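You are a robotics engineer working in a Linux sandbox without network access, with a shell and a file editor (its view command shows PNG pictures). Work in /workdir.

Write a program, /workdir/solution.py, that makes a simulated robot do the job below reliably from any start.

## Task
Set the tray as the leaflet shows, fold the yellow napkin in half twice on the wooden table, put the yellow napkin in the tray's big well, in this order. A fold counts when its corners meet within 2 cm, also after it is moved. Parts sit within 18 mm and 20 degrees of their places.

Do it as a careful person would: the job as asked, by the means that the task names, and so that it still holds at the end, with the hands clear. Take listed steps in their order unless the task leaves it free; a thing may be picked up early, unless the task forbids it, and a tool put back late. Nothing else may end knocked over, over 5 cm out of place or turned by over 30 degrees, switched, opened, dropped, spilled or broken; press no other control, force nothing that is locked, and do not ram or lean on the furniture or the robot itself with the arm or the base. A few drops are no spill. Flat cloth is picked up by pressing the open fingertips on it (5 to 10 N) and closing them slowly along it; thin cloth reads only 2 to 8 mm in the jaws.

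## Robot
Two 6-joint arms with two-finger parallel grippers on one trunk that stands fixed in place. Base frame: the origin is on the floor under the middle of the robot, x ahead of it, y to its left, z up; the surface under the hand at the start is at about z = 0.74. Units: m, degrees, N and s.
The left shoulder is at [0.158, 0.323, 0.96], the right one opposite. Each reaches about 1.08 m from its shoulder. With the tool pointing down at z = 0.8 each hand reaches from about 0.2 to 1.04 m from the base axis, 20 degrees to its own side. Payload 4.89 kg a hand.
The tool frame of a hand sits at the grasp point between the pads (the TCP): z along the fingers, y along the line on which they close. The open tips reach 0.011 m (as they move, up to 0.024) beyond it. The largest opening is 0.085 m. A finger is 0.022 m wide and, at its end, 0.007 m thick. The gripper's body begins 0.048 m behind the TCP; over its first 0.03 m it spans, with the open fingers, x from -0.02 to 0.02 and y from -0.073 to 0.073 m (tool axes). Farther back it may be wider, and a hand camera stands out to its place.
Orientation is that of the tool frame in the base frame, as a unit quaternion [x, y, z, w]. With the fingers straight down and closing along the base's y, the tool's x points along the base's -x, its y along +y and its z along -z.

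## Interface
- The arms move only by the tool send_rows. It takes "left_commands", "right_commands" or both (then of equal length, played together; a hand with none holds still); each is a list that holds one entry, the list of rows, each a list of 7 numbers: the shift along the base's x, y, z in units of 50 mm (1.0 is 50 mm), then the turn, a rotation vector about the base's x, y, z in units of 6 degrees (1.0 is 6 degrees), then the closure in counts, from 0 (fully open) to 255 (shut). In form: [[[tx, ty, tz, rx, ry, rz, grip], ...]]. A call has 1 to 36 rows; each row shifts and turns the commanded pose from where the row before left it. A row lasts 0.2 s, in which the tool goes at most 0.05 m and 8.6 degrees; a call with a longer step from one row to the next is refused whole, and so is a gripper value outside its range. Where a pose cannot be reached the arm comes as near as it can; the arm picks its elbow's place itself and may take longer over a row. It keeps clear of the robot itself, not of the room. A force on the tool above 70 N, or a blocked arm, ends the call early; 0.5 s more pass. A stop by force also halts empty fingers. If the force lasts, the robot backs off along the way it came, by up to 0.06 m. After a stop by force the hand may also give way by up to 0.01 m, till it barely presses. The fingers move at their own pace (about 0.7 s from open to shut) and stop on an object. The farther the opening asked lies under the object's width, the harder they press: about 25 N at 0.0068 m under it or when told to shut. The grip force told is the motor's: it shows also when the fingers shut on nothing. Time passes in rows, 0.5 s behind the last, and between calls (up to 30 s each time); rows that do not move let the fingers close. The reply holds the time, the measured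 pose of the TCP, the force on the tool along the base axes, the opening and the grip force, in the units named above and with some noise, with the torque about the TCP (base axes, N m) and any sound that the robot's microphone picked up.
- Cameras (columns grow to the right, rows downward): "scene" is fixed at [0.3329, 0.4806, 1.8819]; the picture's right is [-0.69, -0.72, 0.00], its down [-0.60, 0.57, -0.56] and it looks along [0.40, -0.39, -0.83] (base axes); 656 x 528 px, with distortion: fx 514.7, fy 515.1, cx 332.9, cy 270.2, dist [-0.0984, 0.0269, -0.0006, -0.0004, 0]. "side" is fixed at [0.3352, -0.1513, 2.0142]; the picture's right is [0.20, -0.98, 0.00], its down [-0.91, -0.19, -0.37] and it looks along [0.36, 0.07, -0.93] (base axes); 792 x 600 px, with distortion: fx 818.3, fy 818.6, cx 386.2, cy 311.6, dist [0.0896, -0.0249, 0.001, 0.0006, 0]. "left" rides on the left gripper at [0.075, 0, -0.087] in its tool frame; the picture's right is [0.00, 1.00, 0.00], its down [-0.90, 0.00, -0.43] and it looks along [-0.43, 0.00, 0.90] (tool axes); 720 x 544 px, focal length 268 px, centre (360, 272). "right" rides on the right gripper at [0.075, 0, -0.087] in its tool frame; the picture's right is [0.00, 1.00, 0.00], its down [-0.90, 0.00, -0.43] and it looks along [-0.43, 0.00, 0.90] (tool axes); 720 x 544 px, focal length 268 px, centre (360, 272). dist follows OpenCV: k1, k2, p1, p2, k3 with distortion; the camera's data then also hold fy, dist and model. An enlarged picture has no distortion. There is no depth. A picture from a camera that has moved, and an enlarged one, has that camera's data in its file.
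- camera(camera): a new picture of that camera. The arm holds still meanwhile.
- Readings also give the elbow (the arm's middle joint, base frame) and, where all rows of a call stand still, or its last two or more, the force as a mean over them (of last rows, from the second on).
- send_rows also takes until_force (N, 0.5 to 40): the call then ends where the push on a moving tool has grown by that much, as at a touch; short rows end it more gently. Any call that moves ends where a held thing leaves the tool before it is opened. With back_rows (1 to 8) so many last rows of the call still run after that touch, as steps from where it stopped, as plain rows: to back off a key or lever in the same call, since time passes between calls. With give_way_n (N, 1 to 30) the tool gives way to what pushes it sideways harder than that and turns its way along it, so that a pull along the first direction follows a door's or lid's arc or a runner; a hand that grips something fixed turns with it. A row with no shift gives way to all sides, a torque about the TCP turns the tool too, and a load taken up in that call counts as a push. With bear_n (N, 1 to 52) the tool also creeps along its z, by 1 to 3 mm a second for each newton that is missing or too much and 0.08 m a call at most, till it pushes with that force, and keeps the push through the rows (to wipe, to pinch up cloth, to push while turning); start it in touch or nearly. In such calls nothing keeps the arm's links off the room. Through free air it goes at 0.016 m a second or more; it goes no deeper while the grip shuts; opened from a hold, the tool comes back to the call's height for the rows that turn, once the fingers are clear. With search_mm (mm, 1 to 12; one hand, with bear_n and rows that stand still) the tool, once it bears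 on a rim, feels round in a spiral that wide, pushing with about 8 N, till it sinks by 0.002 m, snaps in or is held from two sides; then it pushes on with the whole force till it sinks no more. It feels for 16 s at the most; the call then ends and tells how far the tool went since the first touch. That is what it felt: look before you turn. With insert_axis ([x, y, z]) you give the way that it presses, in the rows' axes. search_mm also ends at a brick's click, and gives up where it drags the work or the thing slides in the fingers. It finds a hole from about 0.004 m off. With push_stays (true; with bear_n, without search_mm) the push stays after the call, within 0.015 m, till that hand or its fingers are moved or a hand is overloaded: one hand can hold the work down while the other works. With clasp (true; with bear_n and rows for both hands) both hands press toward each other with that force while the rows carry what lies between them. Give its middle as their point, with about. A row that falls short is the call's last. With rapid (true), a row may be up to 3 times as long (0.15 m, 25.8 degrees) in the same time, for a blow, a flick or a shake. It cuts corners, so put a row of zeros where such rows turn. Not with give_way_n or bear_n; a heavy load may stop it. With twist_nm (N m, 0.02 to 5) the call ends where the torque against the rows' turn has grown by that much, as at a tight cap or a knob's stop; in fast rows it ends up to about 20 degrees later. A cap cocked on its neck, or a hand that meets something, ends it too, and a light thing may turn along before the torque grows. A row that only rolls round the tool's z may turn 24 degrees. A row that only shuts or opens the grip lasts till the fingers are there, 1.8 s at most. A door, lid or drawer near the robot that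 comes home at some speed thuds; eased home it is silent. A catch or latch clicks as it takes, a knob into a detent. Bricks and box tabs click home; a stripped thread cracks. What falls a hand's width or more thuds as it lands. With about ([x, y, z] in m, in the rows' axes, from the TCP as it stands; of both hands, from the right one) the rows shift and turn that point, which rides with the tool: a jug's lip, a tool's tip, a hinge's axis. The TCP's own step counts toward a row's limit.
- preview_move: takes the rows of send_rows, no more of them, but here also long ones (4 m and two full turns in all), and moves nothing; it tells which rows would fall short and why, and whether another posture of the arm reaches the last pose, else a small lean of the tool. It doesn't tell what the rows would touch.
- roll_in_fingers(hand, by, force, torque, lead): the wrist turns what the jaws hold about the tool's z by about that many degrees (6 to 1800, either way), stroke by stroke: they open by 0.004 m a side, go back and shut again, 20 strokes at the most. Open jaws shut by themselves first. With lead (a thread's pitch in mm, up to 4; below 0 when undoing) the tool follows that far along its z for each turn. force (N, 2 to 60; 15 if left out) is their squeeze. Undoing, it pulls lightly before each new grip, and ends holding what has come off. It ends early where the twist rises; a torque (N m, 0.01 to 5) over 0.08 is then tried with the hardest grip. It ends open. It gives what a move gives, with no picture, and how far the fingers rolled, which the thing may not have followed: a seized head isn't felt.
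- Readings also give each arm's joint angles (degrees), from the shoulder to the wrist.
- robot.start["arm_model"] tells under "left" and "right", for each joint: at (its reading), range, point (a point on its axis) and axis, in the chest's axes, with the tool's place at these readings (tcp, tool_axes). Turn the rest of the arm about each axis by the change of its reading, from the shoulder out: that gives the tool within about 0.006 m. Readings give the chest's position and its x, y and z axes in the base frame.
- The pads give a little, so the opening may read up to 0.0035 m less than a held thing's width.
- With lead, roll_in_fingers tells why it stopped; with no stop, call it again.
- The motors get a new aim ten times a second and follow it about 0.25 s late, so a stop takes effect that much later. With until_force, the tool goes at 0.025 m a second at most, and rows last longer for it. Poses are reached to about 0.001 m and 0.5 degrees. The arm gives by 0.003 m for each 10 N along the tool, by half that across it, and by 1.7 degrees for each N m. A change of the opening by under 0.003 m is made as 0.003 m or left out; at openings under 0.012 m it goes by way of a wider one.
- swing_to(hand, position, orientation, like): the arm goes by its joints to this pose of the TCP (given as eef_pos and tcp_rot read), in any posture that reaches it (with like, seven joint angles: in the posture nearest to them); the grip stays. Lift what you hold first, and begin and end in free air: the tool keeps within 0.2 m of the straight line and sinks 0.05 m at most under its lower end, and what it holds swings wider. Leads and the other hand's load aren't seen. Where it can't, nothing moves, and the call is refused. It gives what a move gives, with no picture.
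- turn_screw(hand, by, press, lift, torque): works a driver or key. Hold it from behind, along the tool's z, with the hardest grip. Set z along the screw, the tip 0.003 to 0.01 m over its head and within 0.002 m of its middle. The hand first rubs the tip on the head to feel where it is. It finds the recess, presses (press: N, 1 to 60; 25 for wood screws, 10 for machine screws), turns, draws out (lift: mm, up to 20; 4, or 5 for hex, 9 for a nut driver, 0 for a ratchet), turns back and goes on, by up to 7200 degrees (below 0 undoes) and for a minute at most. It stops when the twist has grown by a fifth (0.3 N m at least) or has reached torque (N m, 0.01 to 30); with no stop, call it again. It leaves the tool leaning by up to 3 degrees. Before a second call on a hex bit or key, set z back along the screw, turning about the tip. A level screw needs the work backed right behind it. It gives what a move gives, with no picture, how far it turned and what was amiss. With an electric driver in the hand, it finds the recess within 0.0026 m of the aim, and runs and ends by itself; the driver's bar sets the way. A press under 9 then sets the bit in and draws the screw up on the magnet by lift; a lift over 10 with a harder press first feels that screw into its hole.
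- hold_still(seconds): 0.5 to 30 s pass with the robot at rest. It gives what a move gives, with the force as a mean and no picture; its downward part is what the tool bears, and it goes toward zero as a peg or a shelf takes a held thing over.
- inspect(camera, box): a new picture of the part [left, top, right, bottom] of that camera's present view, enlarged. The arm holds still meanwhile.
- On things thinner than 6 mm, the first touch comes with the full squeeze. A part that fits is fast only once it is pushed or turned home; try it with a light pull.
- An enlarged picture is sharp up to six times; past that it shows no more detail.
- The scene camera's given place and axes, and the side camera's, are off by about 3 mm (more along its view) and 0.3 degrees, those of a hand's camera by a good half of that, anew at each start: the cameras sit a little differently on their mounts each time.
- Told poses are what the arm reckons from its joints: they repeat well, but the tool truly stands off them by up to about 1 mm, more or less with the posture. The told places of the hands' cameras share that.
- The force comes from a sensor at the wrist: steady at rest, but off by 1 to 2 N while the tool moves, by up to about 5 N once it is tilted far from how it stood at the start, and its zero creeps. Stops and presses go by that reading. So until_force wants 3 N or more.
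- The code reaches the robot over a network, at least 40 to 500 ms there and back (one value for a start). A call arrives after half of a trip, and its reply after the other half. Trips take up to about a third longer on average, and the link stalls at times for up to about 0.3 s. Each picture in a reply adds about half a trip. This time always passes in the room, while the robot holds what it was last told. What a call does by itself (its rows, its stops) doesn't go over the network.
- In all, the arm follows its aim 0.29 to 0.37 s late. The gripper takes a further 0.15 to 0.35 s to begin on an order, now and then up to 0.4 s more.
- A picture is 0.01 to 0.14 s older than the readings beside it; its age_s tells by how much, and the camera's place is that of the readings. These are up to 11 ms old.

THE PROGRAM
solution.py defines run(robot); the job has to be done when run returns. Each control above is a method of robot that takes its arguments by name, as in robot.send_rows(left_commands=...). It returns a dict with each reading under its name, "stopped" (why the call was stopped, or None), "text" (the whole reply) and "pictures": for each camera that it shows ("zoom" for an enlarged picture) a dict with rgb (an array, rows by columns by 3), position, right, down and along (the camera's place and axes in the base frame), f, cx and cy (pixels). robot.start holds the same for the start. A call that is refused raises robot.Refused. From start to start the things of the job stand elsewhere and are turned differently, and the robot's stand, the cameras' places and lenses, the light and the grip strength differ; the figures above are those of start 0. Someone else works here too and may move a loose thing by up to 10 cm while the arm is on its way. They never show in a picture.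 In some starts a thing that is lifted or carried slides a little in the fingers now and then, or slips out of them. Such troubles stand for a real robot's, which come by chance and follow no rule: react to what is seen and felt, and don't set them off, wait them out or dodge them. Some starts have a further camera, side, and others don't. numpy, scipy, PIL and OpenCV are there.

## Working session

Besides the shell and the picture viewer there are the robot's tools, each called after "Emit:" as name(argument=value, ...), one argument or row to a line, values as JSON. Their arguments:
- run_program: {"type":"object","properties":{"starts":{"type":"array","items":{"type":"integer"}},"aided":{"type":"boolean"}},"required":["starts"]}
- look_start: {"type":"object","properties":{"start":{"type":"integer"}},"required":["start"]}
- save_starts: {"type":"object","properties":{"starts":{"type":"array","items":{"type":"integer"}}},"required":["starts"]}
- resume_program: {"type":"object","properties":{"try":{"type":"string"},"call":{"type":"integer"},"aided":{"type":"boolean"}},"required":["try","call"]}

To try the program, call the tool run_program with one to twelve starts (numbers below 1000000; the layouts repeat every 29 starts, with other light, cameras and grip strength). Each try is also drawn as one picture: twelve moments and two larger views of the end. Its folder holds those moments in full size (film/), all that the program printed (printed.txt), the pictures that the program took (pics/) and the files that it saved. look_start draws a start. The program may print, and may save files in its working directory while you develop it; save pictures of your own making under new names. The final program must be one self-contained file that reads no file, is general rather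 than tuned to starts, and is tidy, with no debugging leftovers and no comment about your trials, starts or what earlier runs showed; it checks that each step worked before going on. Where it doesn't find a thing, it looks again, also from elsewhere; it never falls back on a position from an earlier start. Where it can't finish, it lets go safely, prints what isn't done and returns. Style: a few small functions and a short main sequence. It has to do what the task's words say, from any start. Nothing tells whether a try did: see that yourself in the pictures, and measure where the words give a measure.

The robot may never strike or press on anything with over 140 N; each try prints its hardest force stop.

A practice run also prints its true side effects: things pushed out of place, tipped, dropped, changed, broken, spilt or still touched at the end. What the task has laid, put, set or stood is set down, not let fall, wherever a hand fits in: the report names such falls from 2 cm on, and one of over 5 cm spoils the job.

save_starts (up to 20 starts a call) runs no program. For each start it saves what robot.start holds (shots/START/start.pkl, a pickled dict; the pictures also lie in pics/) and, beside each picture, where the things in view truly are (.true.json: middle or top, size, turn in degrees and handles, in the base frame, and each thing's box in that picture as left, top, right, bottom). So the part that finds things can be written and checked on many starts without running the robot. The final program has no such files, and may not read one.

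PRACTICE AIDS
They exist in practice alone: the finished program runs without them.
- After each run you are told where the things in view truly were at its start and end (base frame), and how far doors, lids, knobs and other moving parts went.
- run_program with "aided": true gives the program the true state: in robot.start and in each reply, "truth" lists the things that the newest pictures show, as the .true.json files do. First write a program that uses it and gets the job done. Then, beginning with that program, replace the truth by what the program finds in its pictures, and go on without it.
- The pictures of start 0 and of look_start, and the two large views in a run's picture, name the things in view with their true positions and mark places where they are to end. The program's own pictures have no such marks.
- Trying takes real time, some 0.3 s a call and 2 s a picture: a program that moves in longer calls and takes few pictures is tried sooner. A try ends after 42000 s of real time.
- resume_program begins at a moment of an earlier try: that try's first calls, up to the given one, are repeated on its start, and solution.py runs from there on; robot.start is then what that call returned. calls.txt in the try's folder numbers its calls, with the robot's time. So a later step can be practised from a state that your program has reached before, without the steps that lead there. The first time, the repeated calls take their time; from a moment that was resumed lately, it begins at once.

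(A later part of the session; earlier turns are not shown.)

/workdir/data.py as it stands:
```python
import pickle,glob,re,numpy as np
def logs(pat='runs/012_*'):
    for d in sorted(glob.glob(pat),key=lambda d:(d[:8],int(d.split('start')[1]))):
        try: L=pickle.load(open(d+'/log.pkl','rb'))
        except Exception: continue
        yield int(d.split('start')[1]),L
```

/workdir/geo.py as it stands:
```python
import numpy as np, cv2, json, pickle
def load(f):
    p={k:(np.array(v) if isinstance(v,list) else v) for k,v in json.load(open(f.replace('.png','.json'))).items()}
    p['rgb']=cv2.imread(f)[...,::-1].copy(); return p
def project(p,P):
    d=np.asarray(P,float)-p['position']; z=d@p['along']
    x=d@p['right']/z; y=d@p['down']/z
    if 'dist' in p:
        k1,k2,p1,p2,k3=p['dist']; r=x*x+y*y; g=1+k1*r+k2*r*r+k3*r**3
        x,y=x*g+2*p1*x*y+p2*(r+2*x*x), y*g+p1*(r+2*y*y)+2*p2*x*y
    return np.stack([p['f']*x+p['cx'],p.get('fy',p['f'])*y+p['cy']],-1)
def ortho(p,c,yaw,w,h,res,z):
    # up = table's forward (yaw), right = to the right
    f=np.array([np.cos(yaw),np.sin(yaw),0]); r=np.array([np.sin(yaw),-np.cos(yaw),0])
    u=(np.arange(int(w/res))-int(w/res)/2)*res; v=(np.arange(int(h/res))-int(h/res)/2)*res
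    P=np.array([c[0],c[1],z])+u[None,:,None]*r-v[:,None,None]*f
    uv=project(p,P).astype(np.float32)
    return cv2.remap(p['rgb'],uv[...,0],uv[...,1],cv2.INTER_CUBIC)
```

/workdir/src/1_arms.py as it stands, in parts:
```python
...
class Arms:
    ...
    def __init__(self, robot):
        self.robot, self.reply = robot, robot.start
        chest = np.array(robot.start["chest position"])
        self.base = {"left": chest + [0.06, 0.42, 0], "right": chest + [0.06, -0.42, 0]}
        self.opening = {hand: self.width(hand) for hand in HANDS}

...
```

Emit:
run_program(
  starts=[3,8,9,11,13,15,16,17,18,19],
  aided=true,
)

```text
start 3: the program ran to its end; ended at 213 s after 110 calls; force stops 0; side effects: none; picture: runs/016_start3/film.png
truly, at the start (base frame, m): small saucer middle [0.73, -0.432, 0.745], turned 133.0 degrees; small pudding glass middle [0.66, -0.305, 0.774], turned -24.0 degrees; crumb pot middle [0.832, -0.166, 0.757], turned 35.0 degrees; spoon rest middle [0.767, -0.337, 0.746], turned 125.0 degrees; crumb pot lid middle [0.992, -0.219, 0.753], turned -2.0 degrees; red sundae spoon middle [0.909, -0.345, 0.746], turned 11.0 degrees; yellow napkin middle [0.563, -0.476, 0.755], its own corners [[0.618, -0.477, 0.741], [0.591, -0.556, 0.752], [0.496, -0.557, 0.741], [0.567, -0.34, 0.741]], 36% lying open; wooden table top [0.674, -0.595, 0.74], turned -135.0 degrees; tray's big well top [0.342, -0.723, 0.745], turned -135.0 degrees; serving tray middle [0.393, -0.774, 0.749], turned -135.0 degrees; tray leaflet middle [0.842, -0.678, 0.873], turned -135.0 degrees
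truly, at the end (base frame, m): small saucer middle [0.516, -0.832, 0.749], turned 86.0 degrees; small pudding glass middle [0.515, -0.832, 0.783], turned -84.0 degrees; crumb pot middle [0.445, -0.903, 0.762], turned -72.0 degrees; spoon rest middle [0.438, -0.821, 0.751], turned 45.0 degrees; crumb pot lid middle [0.444, -0.903, 0.787], turned -62.0 degrees; red sundae spoon middle [0.421, -0.836, 0.76], turned -135.0 degrees; yellow napkin middle [0.563, -0.476, 0.755], its own corners [[0.618, -0.477, 0.741], [0.591, -0.556, 0.752], [0.496, -0.557, 0.741], [0.567, -0.34, 0.741]], 36% lying open; wooden table top [0.674, -0.595, 0.74], turned -135.0 degrees; tray's big well top [0.342, -0.723, 0.745], turned -135.0 degrees; tray leaflet middle [0.842, -0.678, 0.873], turned -135.0 degrees; serving tray middle [0.393, -0.774, 0.749], turned -135.0 degrees

start 8: the program ran to its end; ended at 303 s after 159 calls; force stops 0; side effects: none; picture: runs/016_start8/film.png
truly, at the start (base frame, m): small saucer middle [0.957, 0.19, 0.745], turned -53.0 degrees; small pudding glass middle [0.812, 0.327, 0.774], turned -170.0 degrees; crumb pot middle [0.769, 0.209, 0.757], turned 16.0 degrees; spoon rest middle [0.851, 0.106, 0.746], turned 95.0 degrees; crumb pot lid middle [0.719, 0.316, 0.753], turned 75.0 degrees; red sundae spoon middle [0.928, 0.362, 0.746], turned -68.0 degrees; yellow napkin middle [0.845, -0.068, 0.754], its own corners [[0.87, -0.035, 0.741], [0.936, -0.072, 0.754], [0.901, -0.181, 0.742], [0.722, -0.003, 0.743]], 36% lying open; wooden table top [0.948, -0.045, 0.74], turned -90.0 degrees; tray's big well top [0.803, -0.37, 0.745], turned -90.0 degrees; serving tray middle [0.875, -0.37, 0.749], turned -90.0 degrees
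truly, at the end (base frame, m): small saucer middle [1.0, -0.327, 0.749], turned -101.0 degrees; small pudding glass middle [1.0, -0.327, 0.783], turned 132.0 degrees; crumb pot middle [1.006, -0.422, 0.762], turned 45.0 degrees; spoon rest middle [0.955, -0.373, 0.751], turned 90.0 degrees; crumb pot lid middle [1.009, -0.422, 0.79], turned 27.0 degrees; red sundae spoon middle [0.943, -0.39, 0.764], turned -90.0 degrees; yellow napkin middle [0.845, -0.068, 0.754], its own corners [[0.87, -0.035, 0.741], [0.936, -0.072, 0.754], [0.901, -0.181, 0.742], [0.722, -0.003, 0.743]], 36% lying open; wooden table top [0.948, -0.045, 0.74], turned -90.0 degrees; tray's big well top [0.803, -0.37, 0.745], turned -90.0 degrees; tray leaflet middle [1.129, -0.004, 0.873], turned -94.0 degrees; serving tray middle [0.875, -0.37, 0.749], turned -90.0 degrees
truly, parts that move: door turns from 0 (shut) to 100 (open) degrees: 0 at the start, 0 to 0 on the way, 0 at the end

start 9: the program ran to its end; ended at 242 s after 130 calls; force stops 0; side effects: none; picture: runs/016_start9/film.png
truly, at the start (base frame, m): small saucer middle [0.923, 0.101, 0.745], turned 91.0 degrees; small pudding glass middle [0.66, 0.156, 0.774], turned -62.0 degrees; crumb pot middle [0.764, 0.287, 0.757], turned -110.0 degrees; spoon rest middle [0.815, 0.181, 0.746], turned -115.0 degrees; crumb pot lid middle [0.913, 0.234, 0.753], turned -170.0 degrees; red sundae spoon middle [1.028, 0.399, 0.746], turned 73.0 degrees; yellow napkin middle [0.777, -0.093, 0.756], its own corners [[0.81, -0.051, 0.741], [0.849, -0.118, 0.751], [0.801, -0.212, 0.741], [0.685, -0.005, 0.741]], 33% lying open; wooden table top [0.897, -0.045, 0.74], turned -90.0 degrees; tray's big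 well top [0.753, -0.37, 0.745], turned -90.0 degrees; serving tray middle [0.825, -0.37, 0.749], turned -90.0 degrees
truly, at the end (base frame, m): small saucer middle [0.952, -0.319, 0.749], turned 46.0 degrees; small pudding glass middle [0.951, -0.319, 0.783], turned -102.0 degrees; crumb pot middle [0.764, 0.287, 0.757], turned -110.0 degrees; spoon rest middle [0.815, 0.181, 0.746], turned -115.0 degrees; crumb pot lid middle [0.913, 0.234, 0.753], turned -170.0 degrees; red sundae spoon middle [1.028, 0.399, 0.746], turned 73.0 degrees; yellow napkin middle [0.777, -0.093, 0.756], its own corners [[0.81, -0.051, 0.741], [0.849, -0.118, 0.751], [0.801, -0.212, 0.741], [0.685, -0.005, 0.741]], 33% lying open; wooden table top [0.897, -0.045, 0.74], turned -90.0 degrees; tray's big well top [0.753, -0.37, 0.745], turned -90.0 degrees; tray leaflet middle [1.089, 0.025, 0.873], turned -90.0 degrees; door middle [0.05, -0.672, 0.999], turned to 0.0 degrees (shut 0.0, open 100.0)
truly, parts that move: door turns from 0 (shut) to 100 (open) degrees: 0 at the start, 0 to 0 on the way, 0 at the end
Not done: the glass would not stay in its place

start 11: the program ran to its end; ended at 11 s after 5 calls; force stops 0; side effects: none; picture: runs/016_start11/film.png
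truly, at the start (base frame, m): small saucer middle [0.855, 0.151, 0.745], turned 163.0 degrees; small pudding glass middle [0.66, 0.266, 0.774], turned -67.0 degrees; crumb pot middle [0.889, 0.403, 0.757], turned 5.0 degrees; spoon rest middle [1.082, 0.323, 0.746], turned -3.0 degrees; crumb pot lid middle [0.772, 0.3, 0.753], turned 92.0 degrees; red sundae spoon middle [0.687, 0.386, 0.746], turned -160.0 degrees; yellow napkin middle [0.772, 0.051, 0.754], its own corners [[0.803, 0.065, 0.741], [0.85, 0.01, 0.745], [0.754, -0.043, 0.74], [0.691, 0.164, 0.741]], 34% lying open; wooden table top [0.898, 0.005, 0.74], turned -90.0 degrees; tray's big well top [0.753, -0.32, 0.745], turned -90.0 degrees; serving tray middle [0.825, -0.32, 0.749], turned -90.0 degrees
truly, at the end (base frame, m): small saucer middle [0.855, 0.151, 0.745], turned 163.0 degrees; small pudding glass middle [0.66, 0.266, 0.774], turned -67.0 degrees; crumb pot middle [0.889, 0.403, 0.757], turned 5.0 degrees; spoon rest middle [1.082, 0.323, 0.746], turned -3.0 degrees; crumb pot lid middle [0.772, 0.3, 0.753], turned 92.0 degrees; red sundae spoon middle [0.687, 0.386, 0.746], turned -160.0 degrees; yellow napkin middle [0.772, 0.051, 0.754], its own corners [[0.803, 0.065, 0.741], [0.85, 0.01, 0.745], [0.754, -0.043, 0.74], [0.691, 0.164, 0.741]], 34% lying open; wooden table top [0.898, 0.005, 0.74], turned -90.0 degrees; tray's big well top [0.753, -0.32, 0.745], turned -90.0 degrees; serving tray middle [0.825, -0.32, 0.749], turned -90.0 degrees
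Not done: stopped in row 12 (right hand): the arm was blocked; the commanded pose is now the measured one

start 13: the program ran to its end; ended at 308 s after 174 calls; force stops 0; side effects: none; picture: runs/016_start13/film.png
truly, at the start (base frame, m): small saucer middle [0.893, 0.141, 0.745], turned -80.0 degrees; small pudding glass middle [0.676, 0.157, 0.774], turned -18.0 degrees; crumb pot middle [0.674, 0.368, 0.757], turned -100.0 degrees; spoon rest middle [0.928, -0.113, 0.746], turned -101.0 degrees; crumb pot lid middle [0.867, 0.335, 0.753], turned -42.0 degrees; red sundae spoon middle [0.783, 0.154, 0.746], turned -107.0 degrees; yellow napkin middle [0.764, -0.091, 0.755], its own corners [[0.795, -0.072, 0.741], [0.845, -0.135, 0.747], [0.773, -0.17, 0.741], [0.668, 0.009, 0.741]], 34% lying open; wooden table top [0.898, -0.095, 0.74], turned -90.0 degrees; tray's big well top [0.753, -0.42, 0.745], turned -90.0 degrees; serving tray middle [0.825, -0.42, 0.749], turned -90.0 degrees
truly, at the end (base frame, m): small saucer middle [0.957, -0.37, 0.749], turned -168.0 degrees; small pudding glass middle [0.954, -0.37, 0.786], turned -62.0 degrees; crumb pot middle [0.956, -0.47, 0.762], turned 158.0 degrees; spoon rest middle [0.904, -0.42, 0.751], turned -90.0 degrees; crumb pot lid middle [0.97, -0.471, 0.793], turned -118.0 degrees; red sundae spoon middle [0.892, -0.434, 0.764], turned -90.0 degrees; yellow napkin middle [0.764, -0.091, 0.755], its own corners [[0.795, -0.072, 0.741], [0.845, -0.135, 0.747], [0.773, -0.17, 0.741], [0.668, 0.009, 0.741]], 34% lying open; wooden table top [0.898, -0.095, 0.74], turned -90.0 degrees; tray's big well top [0.753, -0.42, 0.745], turned -90.0 degrees; tray leaflet middle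 [1.088, -0.011, 0.873], turned -93.0 degrees; serving tray middle [0.825, -0.42, 0.749], turned -90.0 degrees

start 15: the program ran to its end; ended at 366 s after 193 calls; force stops 0; side effects: none; picture: runs/016_start15/film.png
truly, at the start (base frame, m): small saucer middle [1.032, 0.319, 0.745], turned -178.0 degrees; small pudding glass middle [0.921, 0.15, 0.774], turned -76.0 degrees; crumb pot middle [0.713, 0.365, 0.757], turned 63.0 degrees; spoon rest middle [0.814, 0.17, 0.746], turned -58.0 degrees; crumb pot lid middle [0.733, 0.241, 0.753], turned -80.0 degrees; red sundae spoon middle [0.921, 0.355, 0.746], turned -72.0 degrees; yellow napkin middle [0.806, -0.071, 0.754], its own corners [[0.842, -0.03, 0.741], [0.886, -0.108, 0.741], [0.812, -0.158, 0.741], [0.704, 0.016, 0.743]], 37% lying open; wooden table top [0.947, -0.045, 0.74], turned -90.0 degrees; tray's big well top [0.803, -0.37, 0.745], turned -90.0 degrees; serving tray middle [0.875, -0.37, 0.749], turned -90.0 degrees
truly, at the end (base frame, m): small saucer middle [0.998, -0.321, 0.749], turned 126.0 degrees; small pudding glass middle [0.997, -0.321, 0.783], turned -133.0 degrees; crumb pot middle [1.005, -0.421, 0.762], turned 35.0 degrees; spoon rest middle [0.952, -0.369, 0.751], turned -89.0 degrees; crumb pot lid middle [1.02, -0.419, 0.793], turned -125.0 degrees; red sundae spoon middle [0.938, -0.389, 0.764], turned -91.0 degrees; yellow napkin middle [0.806, -0.071, 0.754], its own corners [[0.842, -0.03, 0.741], [0.886, -0.108, 0.741], [0.812, -0.158, 0.741], [0.704, 0.016, 0.743]], 37% lying open; wooden table top [0.947, -0.045, 0.74], turned -90.0 degrees; tray's big well top [0.803, -0.37, 0.745], turned -90.0 degrees; tray leaflet middle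 [1.119, -0.007, 0.873], turned -84.0 degrees; serving tray middle [0.875, -0.37, 0.749], turned -90.0 degrees
truly, parts that move: door turns from 0 (shut) to 100 (open) degrees: 0 at the start, 0 to 0 on the way, 0 at the end

start 16: the program ran to its end; ended at 182 s after 105 calls; force stops 0; side effects: st pot is still touched; st rest is still touched; picture: runs/016_start16/film.png
truly, at the start (base frame, m): small saucer middle [0.932, -0.002, 0.745], turned -115.0 degrees; small pudding glass middle [0.711, 0.145, 0.774], turned 123.0 degrees; crumb pot middle [0.71, 0.339, 0.757], turned 111.0 degrees; spoon rest middle [0.749, 0.238, 0.746], turned -95.0 degrees; crumb pot lid middle [0.827, 0.103, 0.753], turned -100.0 degrees; red sundae spoon middle [0.996, 0.339, 0.746], turned 3.0 degrees; yellow napkin middle [0.754, -0.061, 0.755], its own corners [[0.782, -0.036, 0.741], [0.846, -0.092, 0.761], [0.741, -0.16, 0.742], [0.677, 0.041, 0.746]], 36% lying open; wooden table top [0.898, -0.095, 0.74], turned -90.0 degrees; tray's big well top [0.753, -0.42, 0.745], turned -90.0 degrees; serving tray middle [0.825, -0.42, 0.749], turned -90.0 degrees
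truly, at the end (base frame, m): small saucer middle [0.959, -0.371, 0.749], turned -145.0 degrees; small pudding glass middle [0.958, -0.381, 0.788], turned 68.0 degrees; crumb pot middle [0.955, -0.474, 0.762], turned 5.0 degrees; spoon rest middle [0.949, -0.434, 0.811], turned -81.0 degrees; crumb pot lid middle [0.827, 0.103, 0.753], turned -100.0 degrees; red sundae spoon middle [0.996, 0.339, 0.746], turned 3.0 degrees; yellow napkin middle [0.754, -0.061, 0.755], its own corners [[0.782, -0.036, 0.741], [0.846, -0.092, 0.761], [0.741, -0.16, 0.742], [0.677, 0.041, 0.746]], 36% lying open; wooden table top [0.898, -0.095, 0.74], turned -90.0 degrees; tray's big well top [0.753, -0.42, 0.745], turned -90.0 degrees; serving tray middle [0.825, -0.42, 0.749], turned -90.0 degrees; tray leaflet middle [1.089, -0.025, 0.873], turned -90.0 degrees
Not done: the arm fell short

start 17: the program ran to its end; ended at 275 s after 161 calls; force stops 0; side effects: none; picture: runs/016_start17/film.png
truly, at the start (base frame, m): small saucer middle [0.853, 0.058, 0.745], turned 145.0 degrees; small pudding glass middle [0.73, 0.196, 0.774], turned -103.0 degrees; crumb pot middle [0.649, 0.221, 0.757], turned -90.0 degrees; spoon rest middle [0.881, 0.138, 0.746], turned 4.0 degrees; crumb pot lid middle [0.75, 0.34, 0.753], turned 113.0 degrees; red sundae spoon middle [0.876, 0.291, 0.746], turned 126.0 degrees; yellow napkin middle [0.843, -0.049, 0.757], its own corners [[0.886, -0.023, 0.741], [0.887, -0.109, 0.741], [0.832, -0.15, 0.742], [0.797, 0.073, 0.741]], 31% lying open; wooden table top [0.898, -0.095, 0.74], turned -90.0 degrees; tray's big well top [0.753, -0.42, 0.745], turned -90.0 degrees; serving tray middle [0.825, -0.42, 0.749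], turned -90.0 degrees
truly, at the end (base frame, m): small saucer middle [0.952, -0.369, 0.749], turned 82.0 degrees; small pudding glass middle [0.949, -0.367, 0.786], turned -151.0 degrees; crumb pot middle [0.957, -0.467, 0.762], turned -121.0 degrees; spoon rest middle [0.892, -0.419, 0.751], turned 90.0 degrees; crumb pot lid middle [0.958, -0.466, 0.787], turned 55.0 degrees; red sundae spoon middle [0.891, -0.433, 0.76], turned -91.0 degrees; yellow napkin middle [0.843, -0.049, 0.757], its own corners [[0.886, -0.023, 0.741], [0.887, -0.109, 0.741], [0.832, -0.15, 0.742], [0.797, 0.073, 0.741]], 31% lying open; wooden table top [0.898, -0.095, 0.74], turned -90.0 degrees; tray's big well top [0.753, -0.42, 0.745], turned -90.0 degrees; tray leaflet middle [1.089, -0.025, 0.873], turned -90.0 degrees

start 18: the program ran to its end; ended at 275 s after 130 calls; force stops 0; side effects: none; picture: runs/016_start18/film.png
truly, at the start (base frame, m): small saucer middle [0.725, -0.439, 0.745], turned 110.0 degrees; small pudding glass middle [0.668, -0.271, 0.774], turned -52.0 degrees; crumb pot middle [0.945, -0.251, 0.757], turned 146.0 degrees; spoon rest middle [0.861, -0.292, 0.746], turned -54.0 degrees; crumb pot lid middle [0.794, -0.34, 0.753], turned -59.0 degrees; red sundae spoon middle [1.009, -0.395, 0.746], turned -149.0 degrees; yellow napkin middle [0.54, -0.515, 0.758], its own corners [[0.575, -0.52, 0.741], [0.569, -0.601, 0.768], [0.479, -0.566, 0.741], [0.556, -0.389, 0.744]], 30% lying open; wooden table top [0.674, -0.595, 0.74], turned -135.0 degrees; tray's big well top [0.342, -0.723, 0.745], turned -135.0 degrees; serving tray middle [0.393, -0.774, 0.749], turned -135.0 degrees; tray leaflet middle [0.865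, -0.676, 0.873], turned -136.0 degrees
truly, at the end (base frame, m): small saucer middle [0.514, -0.829, 0.749], turned 64.0 degrees; small pudding glass middle [0.513, -0.829, 0.783], turned -112.0 degrees; crumb pot middle [0.945, -0.251, 0.757], turned 146.0 degrees; spoon rest middle [0.861, -0.292, 0.746], turned -54.0 degrees; crumb pot lid middle [0.794, -0.34, 0.753], turned -59.0 degrees; red sundae spoon middle [1.009, -0.395, 0.746], turned -149.0 degrees; yellow napkin middle [0.54, -0.515, 0.758], its own corners [[0.575, -0.52, 0.741], [0.569, -0.601, 0.768], [0.479, -0.566, 0.741], [0.556, -0.389, 0.744]], 30% lying open; wooden table top [0.674, -0.595, 0.74], turned -135.0 degrees; tray's big well top [0.342, -0.723, 0.745], turned -135.0 degrees; tray leaflet middle [0.865, -0.676, 0.873], turned -136.0 degrees; serving tray middle [0.393, -0.774, 0.749], turned -135.0 degrees
Not done: the glass would not stay in its place

start 19: the program ran to its end; ended at 87 s after 67 calls; force stops 0; side effects: none; picture: runs/016_start19/film.png
truly, at the start (base frame, m): small saucer middle [0.833, -0.423, 0.745], turned -78.0 degrees; small pudding glass middle [0.745, -0.223, 0.774], turned -69.0 degrees; crumb pot middle [0.878, -0.179, 0.757], turned -51.0 degrees; spoon rest middle [0.709, -0.409, 0.746], turned -170.0 degrees; crumb pot lid middle [0.997, -0.235, 0.753], turned -55.0 degrees; red sundae spoon middle [0.974, -0.36, 0.746], turned -25.0 degrees; yellow napkin middle [0.619, -0.518, 0.756], its own corners [[0.656, -0.516, 0.741], [0.645, -0.603, 0.741], [0.557, -0.549, 0.741], [0.635, -0.385, 0.743]], 32% lying open; wooden table top [0.674, -0.595, 0.74], turned -135.0 degrees; tray's big well top [0.342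, -0.723, 0.745], turned -135.0 degrees; serving tray middle [0.393, -0.774, 0.749], turned -135.0 degrees; tray leaflet middle [0.837, -0.663, 0.873], turned -136.0 degrees
truly, at the end (base frame, m): small saucer middle [0.518, -0.821, 0.75], turned -119.0 degrees; small pudding glass middle [0.745, -0.223, 0.774], turned -69.0 degrees; crumb pot middle [0.878, -0.179, 0.757], turned -51.0 degrees; spoon rest middle [0.709, -0.409, 0.746], turned -170.0 degrees; crumb pot lid middle [0.997, -0.235, 0.753], turned -55.0 degrees; red sundae spoon middle [0.974, -0.36, 0.746], turned -25.0 degrees; yellow napkin middle [0.619, -0.518, 0.756], its own corners [[0.656, -0.516, 0.741], [0.645, -0.603, 0.741], [0.557, -0.549, 0.741], [0.635, -0.385, 0.743]], 32% lying open; wooden table top [0.674, -0.595, 0.74], turned -135.0 degrees; tray's big well top [0.342, -0.723, 0.745], turned -135.0 degrees; serving tray middle [0.393, -0.774, 0.749], turned -135.0 degrees; tray leaflet middle [0.837, -0.663, 0.873], turned -136.0 degrees
Not done: the saucer would not stay in its place
```

```bash
cd /workdir; for s in 9 11 16 18 19; do echo "== $s"; cut -c1-170 runs/016_start$s/trace.txt | awk 'NR==1 || NR>0' | tail -n 22; done
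```

```text
== 9
[80 145.5] pick Grip(name='glass', hand='right', turn=315, pitch=10, roll=0) False width 0.0851
[83 154.1] sighted glass none shift 0.0 score 0.01 foot 0.740
[85 155.3] sighted glass none shift 0.0 score 0.01 foot 0.740
[90 165.3] seek glass
[90 165.3] pick Grip(name='glass', hand='right', turn=315, pitch=10, roll=0) False width 0.0851
[93 173.0] sighted glass none shift 0.0 score 0.01 foot 0.740
[95 174.3] sighted glass none shift 0.0 score 0.01 foot 0.740
[100 185.1] seek glass
[100 185.1] pick Grip(name='glass', hand='right', turn=315, pitch=10, roll=0) False width 0.0851
[103 192.8] sighted glass none shift 0.0 score 0.01 foot 0.740
[105 194.1] sighted glass none shift 0.0 score 0.01 foot 0.740
[110 204.0] seek glass
[110 204.0] pick Grip(name='glass', hand='right', turn=315, pitch=10, roll=0) False width 0.0851
[113 211.7] sighted glass none shift 0.0 score 0.01 foot 0.740
[115 213.1] sighted glass none shift 0.0 score 0.01 foot 0.740
[120 223.0] seek glass
[120 223.0] pick Grip(name='glass', hand='right', turn=315, pitch=10, roll=0) False width 0.0851
[123 230.8] sighted glass none shift 0.0 score 0.01 foot 0.740
[125 232.1] sighted glass none shift 0.0 score 0.01 foot 0.740
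[130 242.0] seek glass
[130 242.0] pick Grip(name='glass', hand='right', turn=315, pitch=10, roll=0) False width 0.0851
[130 242.0] real 532
== 11
[5 10.5] STOP stopped in row 12 (right hand): the arm was blocked; the commanded pose is now the measured one
[5 10.5] real 38
== 16
[62 99.4] pick Grip(name='glass', hand='right', turn=45, pitch=0, roll=0) False width 0.0805
[62 99.4] relay_plan (Grip(name='pot', hand='left', turn=0, pitch=0, roll=0), array([6.88614984e-01, 1.35873639e-01, 3.41486380e+02]))
[65 107.1] sighted pot err 0.8 foot 0.74 tilt 0 shift 1.7 score 0.65 foot 0.740
[67 108.8] sighted pot err 1.3 foot 0.74 tilt 0 shift 0.7 score 0.49 foot 0.740
[69 111.6] sighted pot err 0.8 foot 0.74 tilt 0 shift 0.8 score 0.56 foot 0.740
[70 114.2] pick Grip(name='pot', hand='left', turn=0, pitch=0, roll=0) True width 0.0531
[73 118.6] sighted pot err 2.6 foot 0.839 tilt 0 shift 1.5 score 0.61 foot 0.840
[78 126.2] sighted pot err 1.8 foot 0.74 tilt 0 shift 0.0 score 0.67 foot 0.740
[78 126.2] carry pot to [6.89000e-01 1.36000e-01 3.41486e+02] 0.74 true [0.69, 0.137, 0.757]
[81 135.6] sighted pot err 2.7 foot 0.74 tilt 0 shift 1.7 score 0.64 foot 0.740
[83 137.5] sighted pot err 3.0 foot 0.74 tilt 0 shift 0.7 score 0.58 foot 0.740
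[85 140.3] sighted pot err 4.4 foot 0.74 tilt 0 shift 1.7 score 0.61 foot 0.740
[86 142.9] pick Grip(name='pot', hand='right', turn=60, pitch=0, roll=0) True width 0.0531
[89 150.3] sighted pot err 2.1 foot 0.844 tilt 1 shift 1.4 score 0.80 foot 0.844
[94 157.9] sighted pot err 0.3 foot 0.745 tilt 0 shift 2.4 score 0.56 foot 0.745
[94 157.9] carry pot to [  0.953  -0.472 255.   ] 0.745 true [0.954, -0.474, 0.762]
[96 163.7] sighted rest err 1.6/-0 foot 0.74 tilt 0 shift 1.7 score 0.98 foot 0.740
[98 165.8] sighted rest err 1.4/-0 foot 0.74 tilt 0 shift 0.8 score 0.86 foot 0.740
[100 168.0] sighted rest err 2.3/1 foot 0.74 tilt 0 shift 1.1 score 0.79 foot 0.740
[101 170.7] pick Grip(name='rest', hand='right', turn=-90, pitch=20, roll=0) True width 0.0561
[104 178.1] sighted rest err 4.2/-1 foot 0.844 tilt 0 shift 3.8 score 0.97 foot 0.844
[105 181.5] real 482
== 18
[70 146.2] pick Grip(name='glass', hand='right', turn=255, pitch=0, roll=0) False width 0.0851
[72 151.2] sighted glass none shift 0.0 score 0.16 foot 0.740
[74 153.4] sighted glass none shift 0.0 score 0.16 foot 0.740
[82 171.9] seek glass
[82 171.9] pick Grip(name='glass', hand='right', turn=255, pitch=0, roll=0) False width 0.0851
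[84 177.8] sighted glass none shift 0.0 score 0.10 foot 0.740
[86 179.9] sighted glass none shift 0.0 score 0.11 foot 0.740
[94 197.5] seek glass
[94 197.5] pick Grip(name='glass', hand='right', turn=240, pitch=0, roll=0) False width 0.0851
[96 203.2] sighted glass none shift 0.0 score 0.13 foot 0.740
[98 205.3] sighted glass none shift 0.0 score 0.08 foot 0.740
[106 222.8] seek glass
[106 222.8] pick Grip(name='glass', hand='right', turn=240, pitch=0, roll=0) False width 0.0851
[108 228.0] sighted glass none shift 0.0 score 0.17 foot 0.740
[110 230.2] sighted glass none shift 0.0 score 0.16 foot 0.740
[118 248.9] seek glass
[118 248.9] pick Grip(name='glass', hand='right', turn=255, pitch=0, roll=0) False width 0.0851
[120 254.2] sighted glass none shift 0.0 score 0.18 foot 0.740
[122 256.3] sighted glass none shift 0.0 score 0.20 foot 0.740
[130 273.7] seek glass
[130 273.7] pick Grip(name='glass', hand='right', turn=255, pitch=0, roll=0) False width 0.0851
[130 273.7] real 724
== 19
[32 48.2] pick Grip(name='saucer', hand='right', turn=315, pitch=0, roll=0) False width 0.0808
[34 50.0] sighted saucer err 2.0 foot 0.745 tilt 0 shift 0.8 score 0.57 foot 0.740
[36 52.0] sighted saucer err 2.4 foot 0.745 tilt 0 shift 1.7 score 0.53 foot 0.740
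[39 55.9] sighted saucer err 2.0 foot 0.745 tilt 0 shift 1.7 score 0.58 foot 0.740
[39 55.9] pick Grip(name='saucer', hand='right', turn=315, pitch=0, roll=0) False width 0.0808
[41 57.7] sighted saucer err 2.0 foot 0.745 tilt 0 shift 0.0 score 0.56 foot 0.740
[43 59.7] sighted saucer err 2.4 foot 0.745 tilt 0 shift 1.7 score 0.52 foot 0.740
[46 63.8] sighted saucer err 2.0 foot 0.745 tilt 0 shift 1.7 score 0.60 foot 0.740
[46 63.8] pick Grip(name='saucer', hand='right', turn=315, pitch=0, roll=0) False width 0.0808
[48 65.7] sighted saucer err 2.0 foot 0.745 tilt 0 shift 0.0 score 0.57 foot 0.740
[50 67.7] sighted saucer err 3.1 foot 0.745 tilt 0 shift 2.1 score 0.53 foot 0.740
[53 71.4] sighted saucer err 2.4 foot 0.745 tilt 0 shift 1.1 score 0.56 foot 0.740
[53 71.4] pick Grip(name='saucer', hand='right', turn=315, pitch=0, roll=0) False width 0.0808
[55 73.2] sighted saucer err 3.1 foot 0.745 tilt 0 shift 0.8 score 0.55 foot 0.740
[57 75.2] sighted saucer err 2.9 foot 0.745 tilt 0 shift 0.4 score 0.55 foot 0.740
[60 79.0] sighted saucer err 2.3 foot 0.745 tilt 0 shift 1.1 score 0.59 foot 0.740
[60 79.0] pick Grip(name='saucer', hand='right', turn=315, pitch=0, roll=0) False width 0.0808
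[62 80.8] sighted saucer err 2.3 foot 0.745 tilt 0 shift 0.0 score 0.54 foot 0.740
[64 82.8] sighted saucer err 2.1 foot 0.745 tilt 0 shift 0.7 score 0.56 foot 0.740
[67 86.6] sighted saucer err 2.3 foot 0.745 tilt 0 shift 0.7 score 0.56 foot 0.740
[67 86.6] pick Grip(name='saucer', hand='right', turn=315, pitch=0, roll=0) False width 0.0808
[67 86.6] real 244
```

```bash
cd /workdir && for s in 9 18; do echo "== $s"; cut -c1-130 runs/016_start$s/trace.txt | grep -n "glass" | sed -n 2,22p; done; echo == 19; cut -c1-130 runs/016_start19/trace.txt | head -12; echo == 16;  cut -c1-130 runs/016_start16/trace.txt | sed -n 2,28p; tail -3 runs/016_start16/calls.txt | cut -c1-600; cat runs/016_start11/calls.txt | cut -c1-400
```

```text
== 9
17:[42 74.3] sighted glass err 2.7 foot 0.74 tilt 0 shift 5.9 score 0.54 foot 0.740
18:[44 75.5] sighted glass err 3.4 foot 0.74 tilt 0 shift 0.8 score 0.58 foot 0.740
19:[46 79.0] sighted glass err 5.7 foot 0.74 tilt 0 shift 2.3 score 0.61 foot 0.740
20:[47 81.1] pick Grip(name='glass', hand='right', turn=45, pitch=0, roll=0) True width 0.0557
21:[50 87.5] sighted glass err 4.8 foot 0.849 tilt 0 shift 2.4 score 0.37 foot 0.849
22:[55 94.4] sighted glass none shift 0.0 score 0.20 foot 0.749
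23:[60 104.8] seek glass
24:[60 104.8] carry glass to [  0.956  -0.318 315.093] 0.749 true [0.951, -0.319, 0.783]
25:[63 113.2] sighted glass none shift 0.0 score 0.01 foot 0.740
26:[65 114.4] sighted glass none shift 0.0 score 0.01 foot 0.740
27:[70 125.2] seek glass
28:[70 125.2] pick Grip(name='glass', hand='right', turn=315, pitch=10, roll=0) False width 0.0851
29:[73 133.7] sighted glass none shift 0.0 score 0.01 foot 0.740
30:[75 134.9] sighted glass none shift 0.0 score 0.01 foot 0.740
31:[80 145.5] seek glass
32:[80 145.5] pick Grip(name='glass', hand='right', turn=315, pitch=10, roll=0) False width 0.0851
33:[83 154.1] sighted glass none shift 0.0 score 0.01 foot 0.740
34:[85 155.3] sighted glass none shift 0.0 score 0.01 foot 0.740
35:[90 165.3] seek glass
36:[90 165.3] pick Grip(name='glass', hand='right', turn=315, pitch=10, roll=0) False width 0.0851
37:[93 173.0] sighted glass none shift 0.0 score 0.01 foot 0.740
== 18
9:[25 53.2] sighted glass err 2.4 foot 0.74 tilt 0 shift 6.0 score 0.58 foot 0.740
10:[27 55.5] sighted glass err 4.0 foot 0.74 tilt 0 shift 1.7 score 0.52 foot 0.740
11:[29 59.9] sighted glass err 5.0 foot 0.74 tilt 0 shift 3.1 score 0.48 foot 0.740
12:[30 63.0] pick Grip(name='glass', hand='right', turn=15, pitch=0, roll=0) True width 0.0557
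13:[33 70.3] sighted glass none shift 0.0 score 0.26 foot 0.850
14:[38 79.3] sighted glass none shift 0.0 score 0.18 foot 0.749
15:[46 98.1] seek glass
16:[46 98.1] carry glass to [ 5.16000e-01 -8.31000e-01  6.60243e+02] 0.749 true [0.513, -0.829, 0.783]
17:[48 103.1] sighted glass none shift 0.0 score 0.15 foot 0.740
18:[50 105.2] sighted glass none shift 0.0 score 0.14 foot 0.740
19:[58 121.9] seek glass
20:[58 121.9] pick Grip(name='glass', hand='right', turn=255, pitch=0, roll=0) False width 0.0851
21:[60 127.0] sighted glass none shift 0.0 score 0.13 foot 0.740
22:[62 129.1] sighted glass none shift 0.0 score 0.14 foot 0.740
23:[70 146.2] seek glass
24:[70 146.2] pick Grip(name='glass', hand='right', turn=255, pitch=0, roll=0) False width 0.0851
25:[72 151.2] sighted glass none shift 0.0 score 0.16 foot 0.740
26:[74 153.4] sighted glass none shift 0.0 score 0.16 foot 0.740
27:[82 171.9] seek glass
28:[82 171.9] pick Grip(name='glass', hand='right', turn=255, pitch=0, roll=0) False width 0.0851
29:[84 177.8] sighted glass none shift 0.0 score 0.10 foot 0.740
== 19
[8 11.1] survey tray [  0.391  -0.77  315.097] table [-0.218  0.324] 0.2 leaflet [0.144 0.384] glass err 5.3 saucer err 3.1 pot er
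[10 18.6] sighted saucer err 2.3 foot 0.74 tilt 0 shift 2.7 score 0.97 foot 0.740
[12 20.6] sighted saucer err 2.3 foot 0.74 tilt 0 shift 0.0 score 0.89 foot 0.740
[14 22.6] sighted saucer err 3.3 foot 0.74 tilt 0 shift 1.1 score 0.88 foot 0.740
[15 25.2] pick Grip(name='saucer', hand='right', turn=0, pitch=0, roll=0) True width 0.0588
[17 31.7] STOP stopped in row 19 (right hand): the held thing left the tool; the commanded pose is now the measured one
[18 31.7] sighted saucer err 1.6 foot 0.745 tilt 0 shift 7.4 score 0.54 foot 0.740
[18 31.7] carry saucer to [  0.519  -0.827 315.097] 0.745 true [0.518, -0.821, 0.75]
[20 34.6] sighted saucer err 1.4 foot 0.745 tilt 0 shift 0.8 score 0.57 foot 0.740
[22 36.5] sighted saucer err 2.4 foot 0.745 tilt 0 shift 1.1 score 0.55 foot 0.740
[25 40.5] sighted saucer err 1.4 foot 0.745 tilt 0 shift 2.1 score 0.57 foot 0.740
[25 40.5] pick Grip(name='saucer', hand='right', turn=315, pitch=0, roll=0) False width 0.0808
== 16
[12 28.6] sighted saucer err 2.1 foot 0.74 tilt 0 shift 1.7 score 0.99 foot 0.740
[14 30.6] sighted saucer err 2.5 foot 0.74 tilt 0 shift 0.7 score 0.93 foot 0.740
[16 32.8] sighted saucer err 3.6 foot 0.74 tilt 0 shift 1.1 score 0.90 foot 0.740
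[17 35.5] pick Grip(name='saucer', hand='right', turn=30, pitch=20, roll=0) True width 0.0597
[20 41.0] sighted saucer err 2.6 foot 0.846 tilt 0 shift 1.4 score 0.57 foot 0.846
[25 48.9] sighted saucer err 2.3 foot 0.745 tilt 0 shift 2.4 score 0.82 foot 0.745
[25 48.9] carry saucer to [  0.953  -0.372 330.   ] 0.745 true [0.956, -0.373, 0.75]
[27 53.5] sighted glass err 1.4 foot 0.74 tilt 0 shift 3.1 score 0.78 foot 0.740
[29 55.1] sighted glass err 1.8 foot 0.74 tilt 0 shift 0.8 score 0.74 foot 0.740
[31 58.9] sighted glass err 1.3 foot 0.74 tilt 0 shift 0.8 score 0.65 foot 0.740
[32 61.5] pick Grip(name='glass', hand='right', turn=45, pitch=0, roll=0) True width 0.0551
[35 68.4] sighted glass err 4.8 foot 0.848 tilt 0 shift 3.2 score 0.42 foot 0.849
[40 75.7] sighted glass err 5.1 foot 0.747 tilt 7 shift 9.0 score 0.41 foot 0.749
[40 75.7] carry glass to [  0.954  -0.374 315.   ] 0.749 true [0.95, -0.374, 0.785]
[42 77.7] sighted glass err 3.7 foot 0.747 tilt 7 shift 8.3 score 0.46 foot 0.749
[44 79.3] sighted glass err 4.9 foot 0.747 tilt 7 shift 1.2 score 0.38 foot 0.749
[46 83.1] sighted glass err 5.0 foot 0.747 tilt 7 shift 9.8 score 0.39 foot 0.749
[48 85.4] sighted glass err 5.0 foot 0.747 tilt 7 shift 9.5 score 0.47 foot 0.749
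[48 85.4] pick Grip(name='glass', hand='right', turn=45, pitch=0, roll=0) False width 0.0805
[50 87.0] sighted glass err 5.4 foot 0.747 tilt 7 shift 0.4 score 0.45 foot 0.749
[52 88.6] sighted glass err 6.3 foot 0.747 tilt 7 shift 11.3 score 0.35 foot 0.749
[54 90.2] sighted glass err 5.4 foot 0.747 tilt 7 shift 0.0 score 0.46 foot 0.749
[54 90.2] pick Grip(name='glass', hand='right', turn=45, pitch=0, roll=0) False width 0.0805
[56 91.8] sighted glass err 4.4 foot 0.747 tilt 7 shift 8.9 score 0.45 foot 0.749
[58 93.3] sighted glass err 4.6 foot 0.747 tilt 7 shift 1.1 score 0.37 foot 0.749
[60 97.2] sighted glass err 5.0 foot 0.747 tilt 7 shift 9.5 score 0.37 foot 0.749
[62 99.4] sighted glass err 4.4 foot 0.747 tilt 7 shift 1.1 score 0.47 foot 0.749
103 178.1 s send_rows
104 178.2 s camera
105 181.5 s send_rows
1 0.3 s camera
2 3.3 s send_rows
3 6.4 s send_rows
4 6.8 s camera
5 10.5 s send_rows
```

View /workdir/runs/016_start11/film.png

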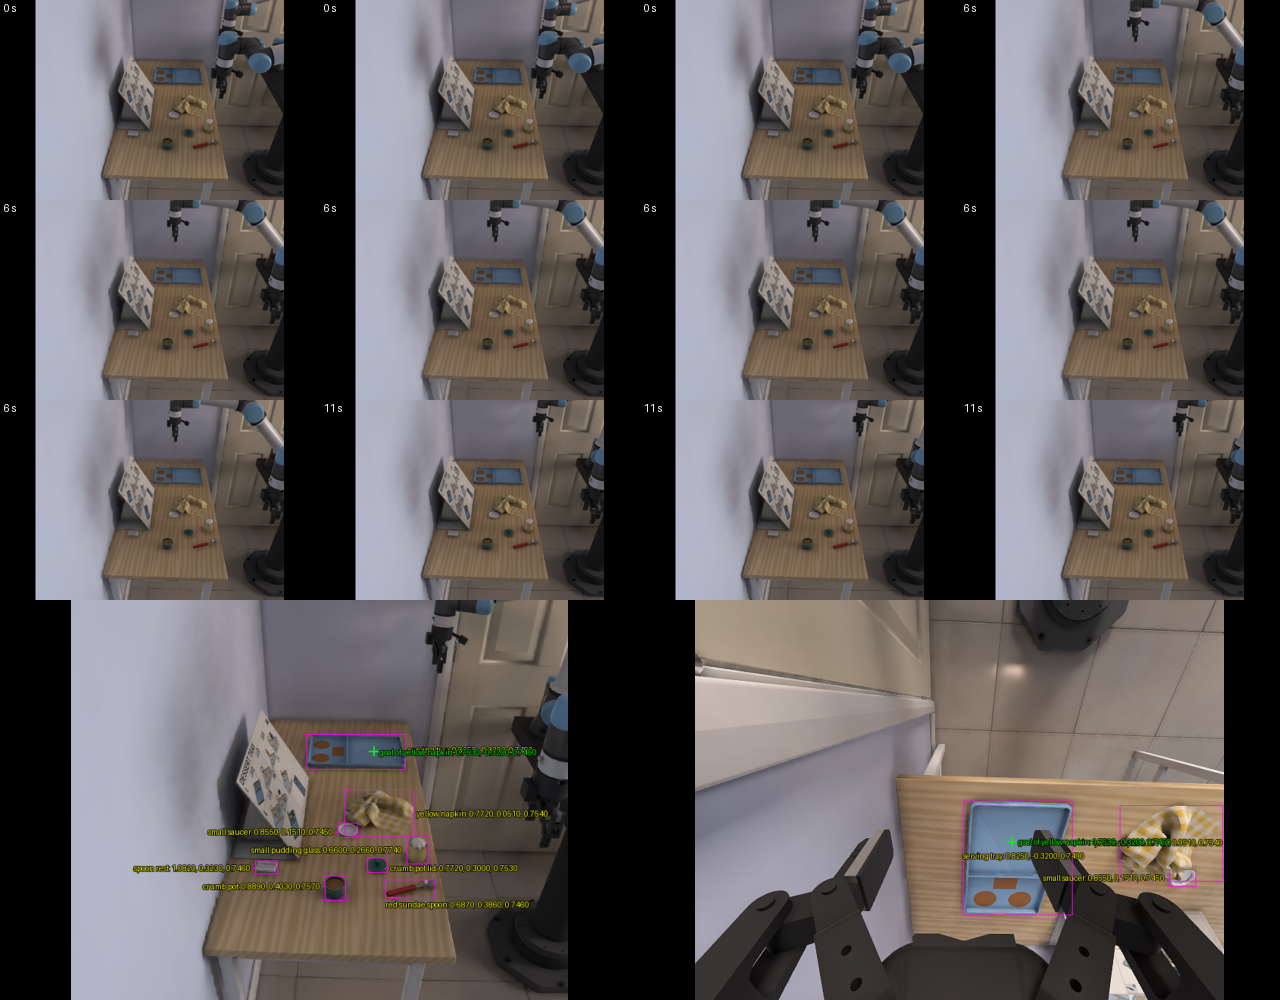

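```bash
cd /workdir && cat tv.py | head -40; cat mont.py; cat > lg.py <<'EOF'
import pickle, cv2, numpy as np, glob
def load(run):
    L = pickle.load(open(f'{run}/log.pkl','rb'))
    for e in L:
        e['run']=run
    return L
def pic(e):
    p = dict(e['pic']); p['rgb'] = cv2.imdecode(p['rgb'], 1); return p
def tru(e, name):
    for t in e['truth'] or []:
        if t['name']==name or (name=='napkin' and 'napkin' in t['name']): return t
def sheet(ims, path, cols=4, scale=1.0):
    ims=[cv2.resize(i,None,fx=scale,fy=scale,interpolation=cv2.INTER_AREA) for i in ims]
    h=max(i.shape[0] for i in ims); w=max(i.shape[1] for i in ims); rows=-(-len(ims)//cols)
    S=np.zeros((rows*h,cols*w,3),np.uint8)
    for k,i in enumerate(ims): S[k//cols*h:k//cols*h+i.shape[0],k%cols*w:k%cols*w+i.shape[1]]=i
    cv2.imwrite(path,S[...,::-1])
def label(im,t):
    im=np.ascontiguousarray(im); cv2.putText(im,t,(4,18),0,.6,(255,0,255),2); return im
def proj(p,P):
    d=np.array(P)-p['position']; z=d@p['along']; return np.stack([p['f']*(d@p['right'])/z+p['cx'],p['f']*(d@p['down'])/z+p['cy']],-1)
EOF
python - <<'EOF'
from lg import *
ims=[]
for s,ns in ((18,(25,27,29,33,38)),(9,(42,44,46,50,55)),(16,(27,29,31,35,40))):
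    L={e['n']:e for e in load(f'runs/016_start{s}')}
    for n in ns: ims.append(label(pic(L[n])['rgb'][60:420,200:520],f'{s}:{n}'))
sheet(ims,'pics/a.png',5,0.9)
EOF
for s in 13 15 8; do echo == $s; grep -E "carry (rest|lid|spoon)" -B2 runs/016_start$s/trace.txt | cut -c1-120 | grep -v "0.74 true" | grep -v "foot 0.740" | tail -9; done
```

```text
exec(open('src/1_arms.py').read()+open('src/2_sight.py').read())
from data import *; from tr import truth
from geo import load
import time
N=dict(saucer='small saucer', glass='small pudding glass', pot='crumb pot', rest='spoon rest', lid='crumb pot lid', spoon='red sundae spoon')
def tplace(t,n):
    c=np.array(t['centre'][:2])
    if n=='spoon': c=c-.028*unit(t['yaw'])
    return np.array([*c,t['yaw']])
def err(p,q,n):
    if p is None: return 'none'
    return f"{norm(p[:2]-q[:2])*1000:.0f}"+(f"/{wrap(p[2]-q[2],180 if n in('rest','tray') else 360):.1f}" if n in('rest','spoon','tray','leaf') else '')
if __name__=='__main__':
  for s in range(20):
    T=truth(s); t=T['serving tray']; q=np.array([*t['centre'][:2],t['yaw']+90]); t0=time.time()
    v=View(pickle.load(open(f'shots/{s}/start.pkl','rb'))['pictures']['right'])
    p,sc=TRAY.find([v],grid(v.place,.7,.015),FLOOR_Z); print(s,err(p,q,'tray'),round(sc,2),round(time.time()-t0,1),end=' | ')
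  print()
  for s,L in logs():
    T=truth(s); t=T['serving tray']; q=np.array([*t['centre'][:2],t['yaw']+90]); t0=time.time()
    for l in L:
        for t in l['truth']: T.setdefault(t['name'],t)
    V=[View(l['pic']) for l in L if l['tag']=='survey']
    p,sc=TRAY.refine(V[:1],q+[.01,.01,2],FLOOR_Z); out=[f"{s}: tray {err(p,q,'tray')} {sc:.2f} mats {MATS.refine(V[:1],p,FLOOR_Z)[1]:.2f} {MATS.refine(V[:1],p+[0,0,180],FLOOR_Z)[1]:.2f}"]
    G=from_frame(q,grid(np.zeros(2),.9,.015)); l=to_frame(q,G)
    p,sc=TABLE.find(V[:3],G[(l[:,0]>-.35)&(l[:,0]<-.17)&(abs(l[:,1]-.2)<.3)],yaws=q[2]+np.arange(-6,7,2)); out.append(f"table {to_frame(q,p).round(3)} {p[2]-q[2]:.1f} {sc:.2f}")
    t=T['tray leaflet']; q2=np.array([*(t['centre'][:2]-.0965*unit(t['yaw']+90)),t['yaw']+90])
    p,sc=LEAFLET.find(V[:3],G[(l[:,0]>0)&(l[:,0]<.3)&(abs(l[:,1]-.35)<.4)],yaws=q[2]+np.arange(-20,21,4)); out.append(f"leaf {to_frame(q2,p).round(3)} {p[2]-q2[2]:.1f} {sc:.2f}")
    print(' | '.join(out),round(time.time()-t0))
import pickle,cv2,numpy as np,sys
def mont(ims,cols,name,scale=1):
    h=max(i.shape[0] for i in ims);w=max(i.shape[1] for i in ims)
    rows=(len(ims)+cols-1)//cols
    M=np.zeros((rows*h,cols*w,3),np.uint8)
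    for k,i in enumerate(ims):
        M[k//cols*h:k//cols*h+i.shape[0],k%cols*w:k%cols*w+i.shape[1]]=i
    if scale!=1: M=cv2.resize(M,None,fx=scale,fy=scale,interpolation=cv2.INTER_AREA)
    cv2.imwrite(name,M[...,::-1])
if __name__=='__main__':
    for a in (0,1):
        ims=[]
        for s in range(1+a*9,10+a*9):
            S=pickle.load(open(f'shots/{s}/start.pkl','rb'))
            im=S['pictures']['scene']['rgb'].copy()
            cv2.putText(im,str(s)+' '+str('side' in S['pictures']),(5,25),0,1,(255,0,0),2)
            ims.append(im)
        mont(ims,3,f'/tmp/m{a}.png')
== 13
[140 248.4] carry lid to [  0.971  -0.47  285.   ] 0.776 true [0.97, -0.471, 0.793]
--
[150 268.2] sighted spoon err 2.9/0 foot 0.851 tilt 0 shift 6.0 score 0.78 foot 0.852
[155 275.4] sighted spoon err 5.6/0 foot 0.758 tilt 0 shift 8.3 score 0.79 foot 0.752
[155 275.4] carry spoon to [  0.905  -0.408 -90.   ] 0.752 true [0.893, -0.433, 0.764]
--
[165 291.7] sighted spoon err 1.8/-1 foot 0.858 tilt 0 shift 1.1 score 0.99 foot 0.852
[170 299.4] sighted spoon err 1.0/-1 foot 0.758 tilt 0 shift 1.1 score 0.65 foot 0.752
[170 299.4] carry spoon to [  0.892  -0.408 -89.49 ] 0.752 true [0.892, -0.434, 0.764]
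== 15
[152 285.4] sighted lid err 3.5 foot 0.877 tilt 0 shift 1.1 score 0.77 foot 0.877
[157 293.3] sighted lid err 3.2 foot 0.78 tilt 0 shift 1.7 score 0.58 foot 0.776
[157 293.3] carry lid to [  1.024  -0.419 315.765] 0.776 true [1.02, -0.419, 0.793]
--
[168 316.1] sighted spoon err 2.1/0 foot 0.84 tilt 0 shift 0.8 score 0.85 foot 0.840
--
[184 348.9] sighted spoon err 1.3/0 foot 0.852 tilt 0 shift 0.7 score 0.96 foot 0.852
[189 356.6] sighted spoon err 0.3/1 foot 0.758 tilt 0 shift 0.4 score 0.54 foot 0.752
[189 356.6] carry spoon to [  0.953  -0.36  -89.235] 0.752 true [0.938, -0.389, 0.764]
== 8
[118 222.6] sighted lid err 2.3 foot 0.877 tilt 1 shift 2.4 score 0.83 foot 0.877
[123 230.2] sighted lid err 6.6 foot 0.769 tilt 12 shift 7.7 score 0.60 foot 0.776
[123 230.2] carry lid to [  1.021  -0.423 315.   ] 0.776 true [1.009, -0.422, 0.79]
--
[134 254.9] sighted spoon err 1.0/-1 foot 0.84 tilt 0 shift 1.9 score 0.87 foot 0.840
--
[150 287.8] sighted spoon err 2.2/0 foot 0.852 tilt 0 shift 2.3 score 0.84 foot 0.853
[155 295.2] sighted spoon err 2.1/0 foot 0.758 tilt 0 shift 2.2 score 0.81 foot 0.752
[155 295.2] carry spoon to [  0.955  -0.366 -90.   ] 0.752 true [0.943, -0.39, 0.764]
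```

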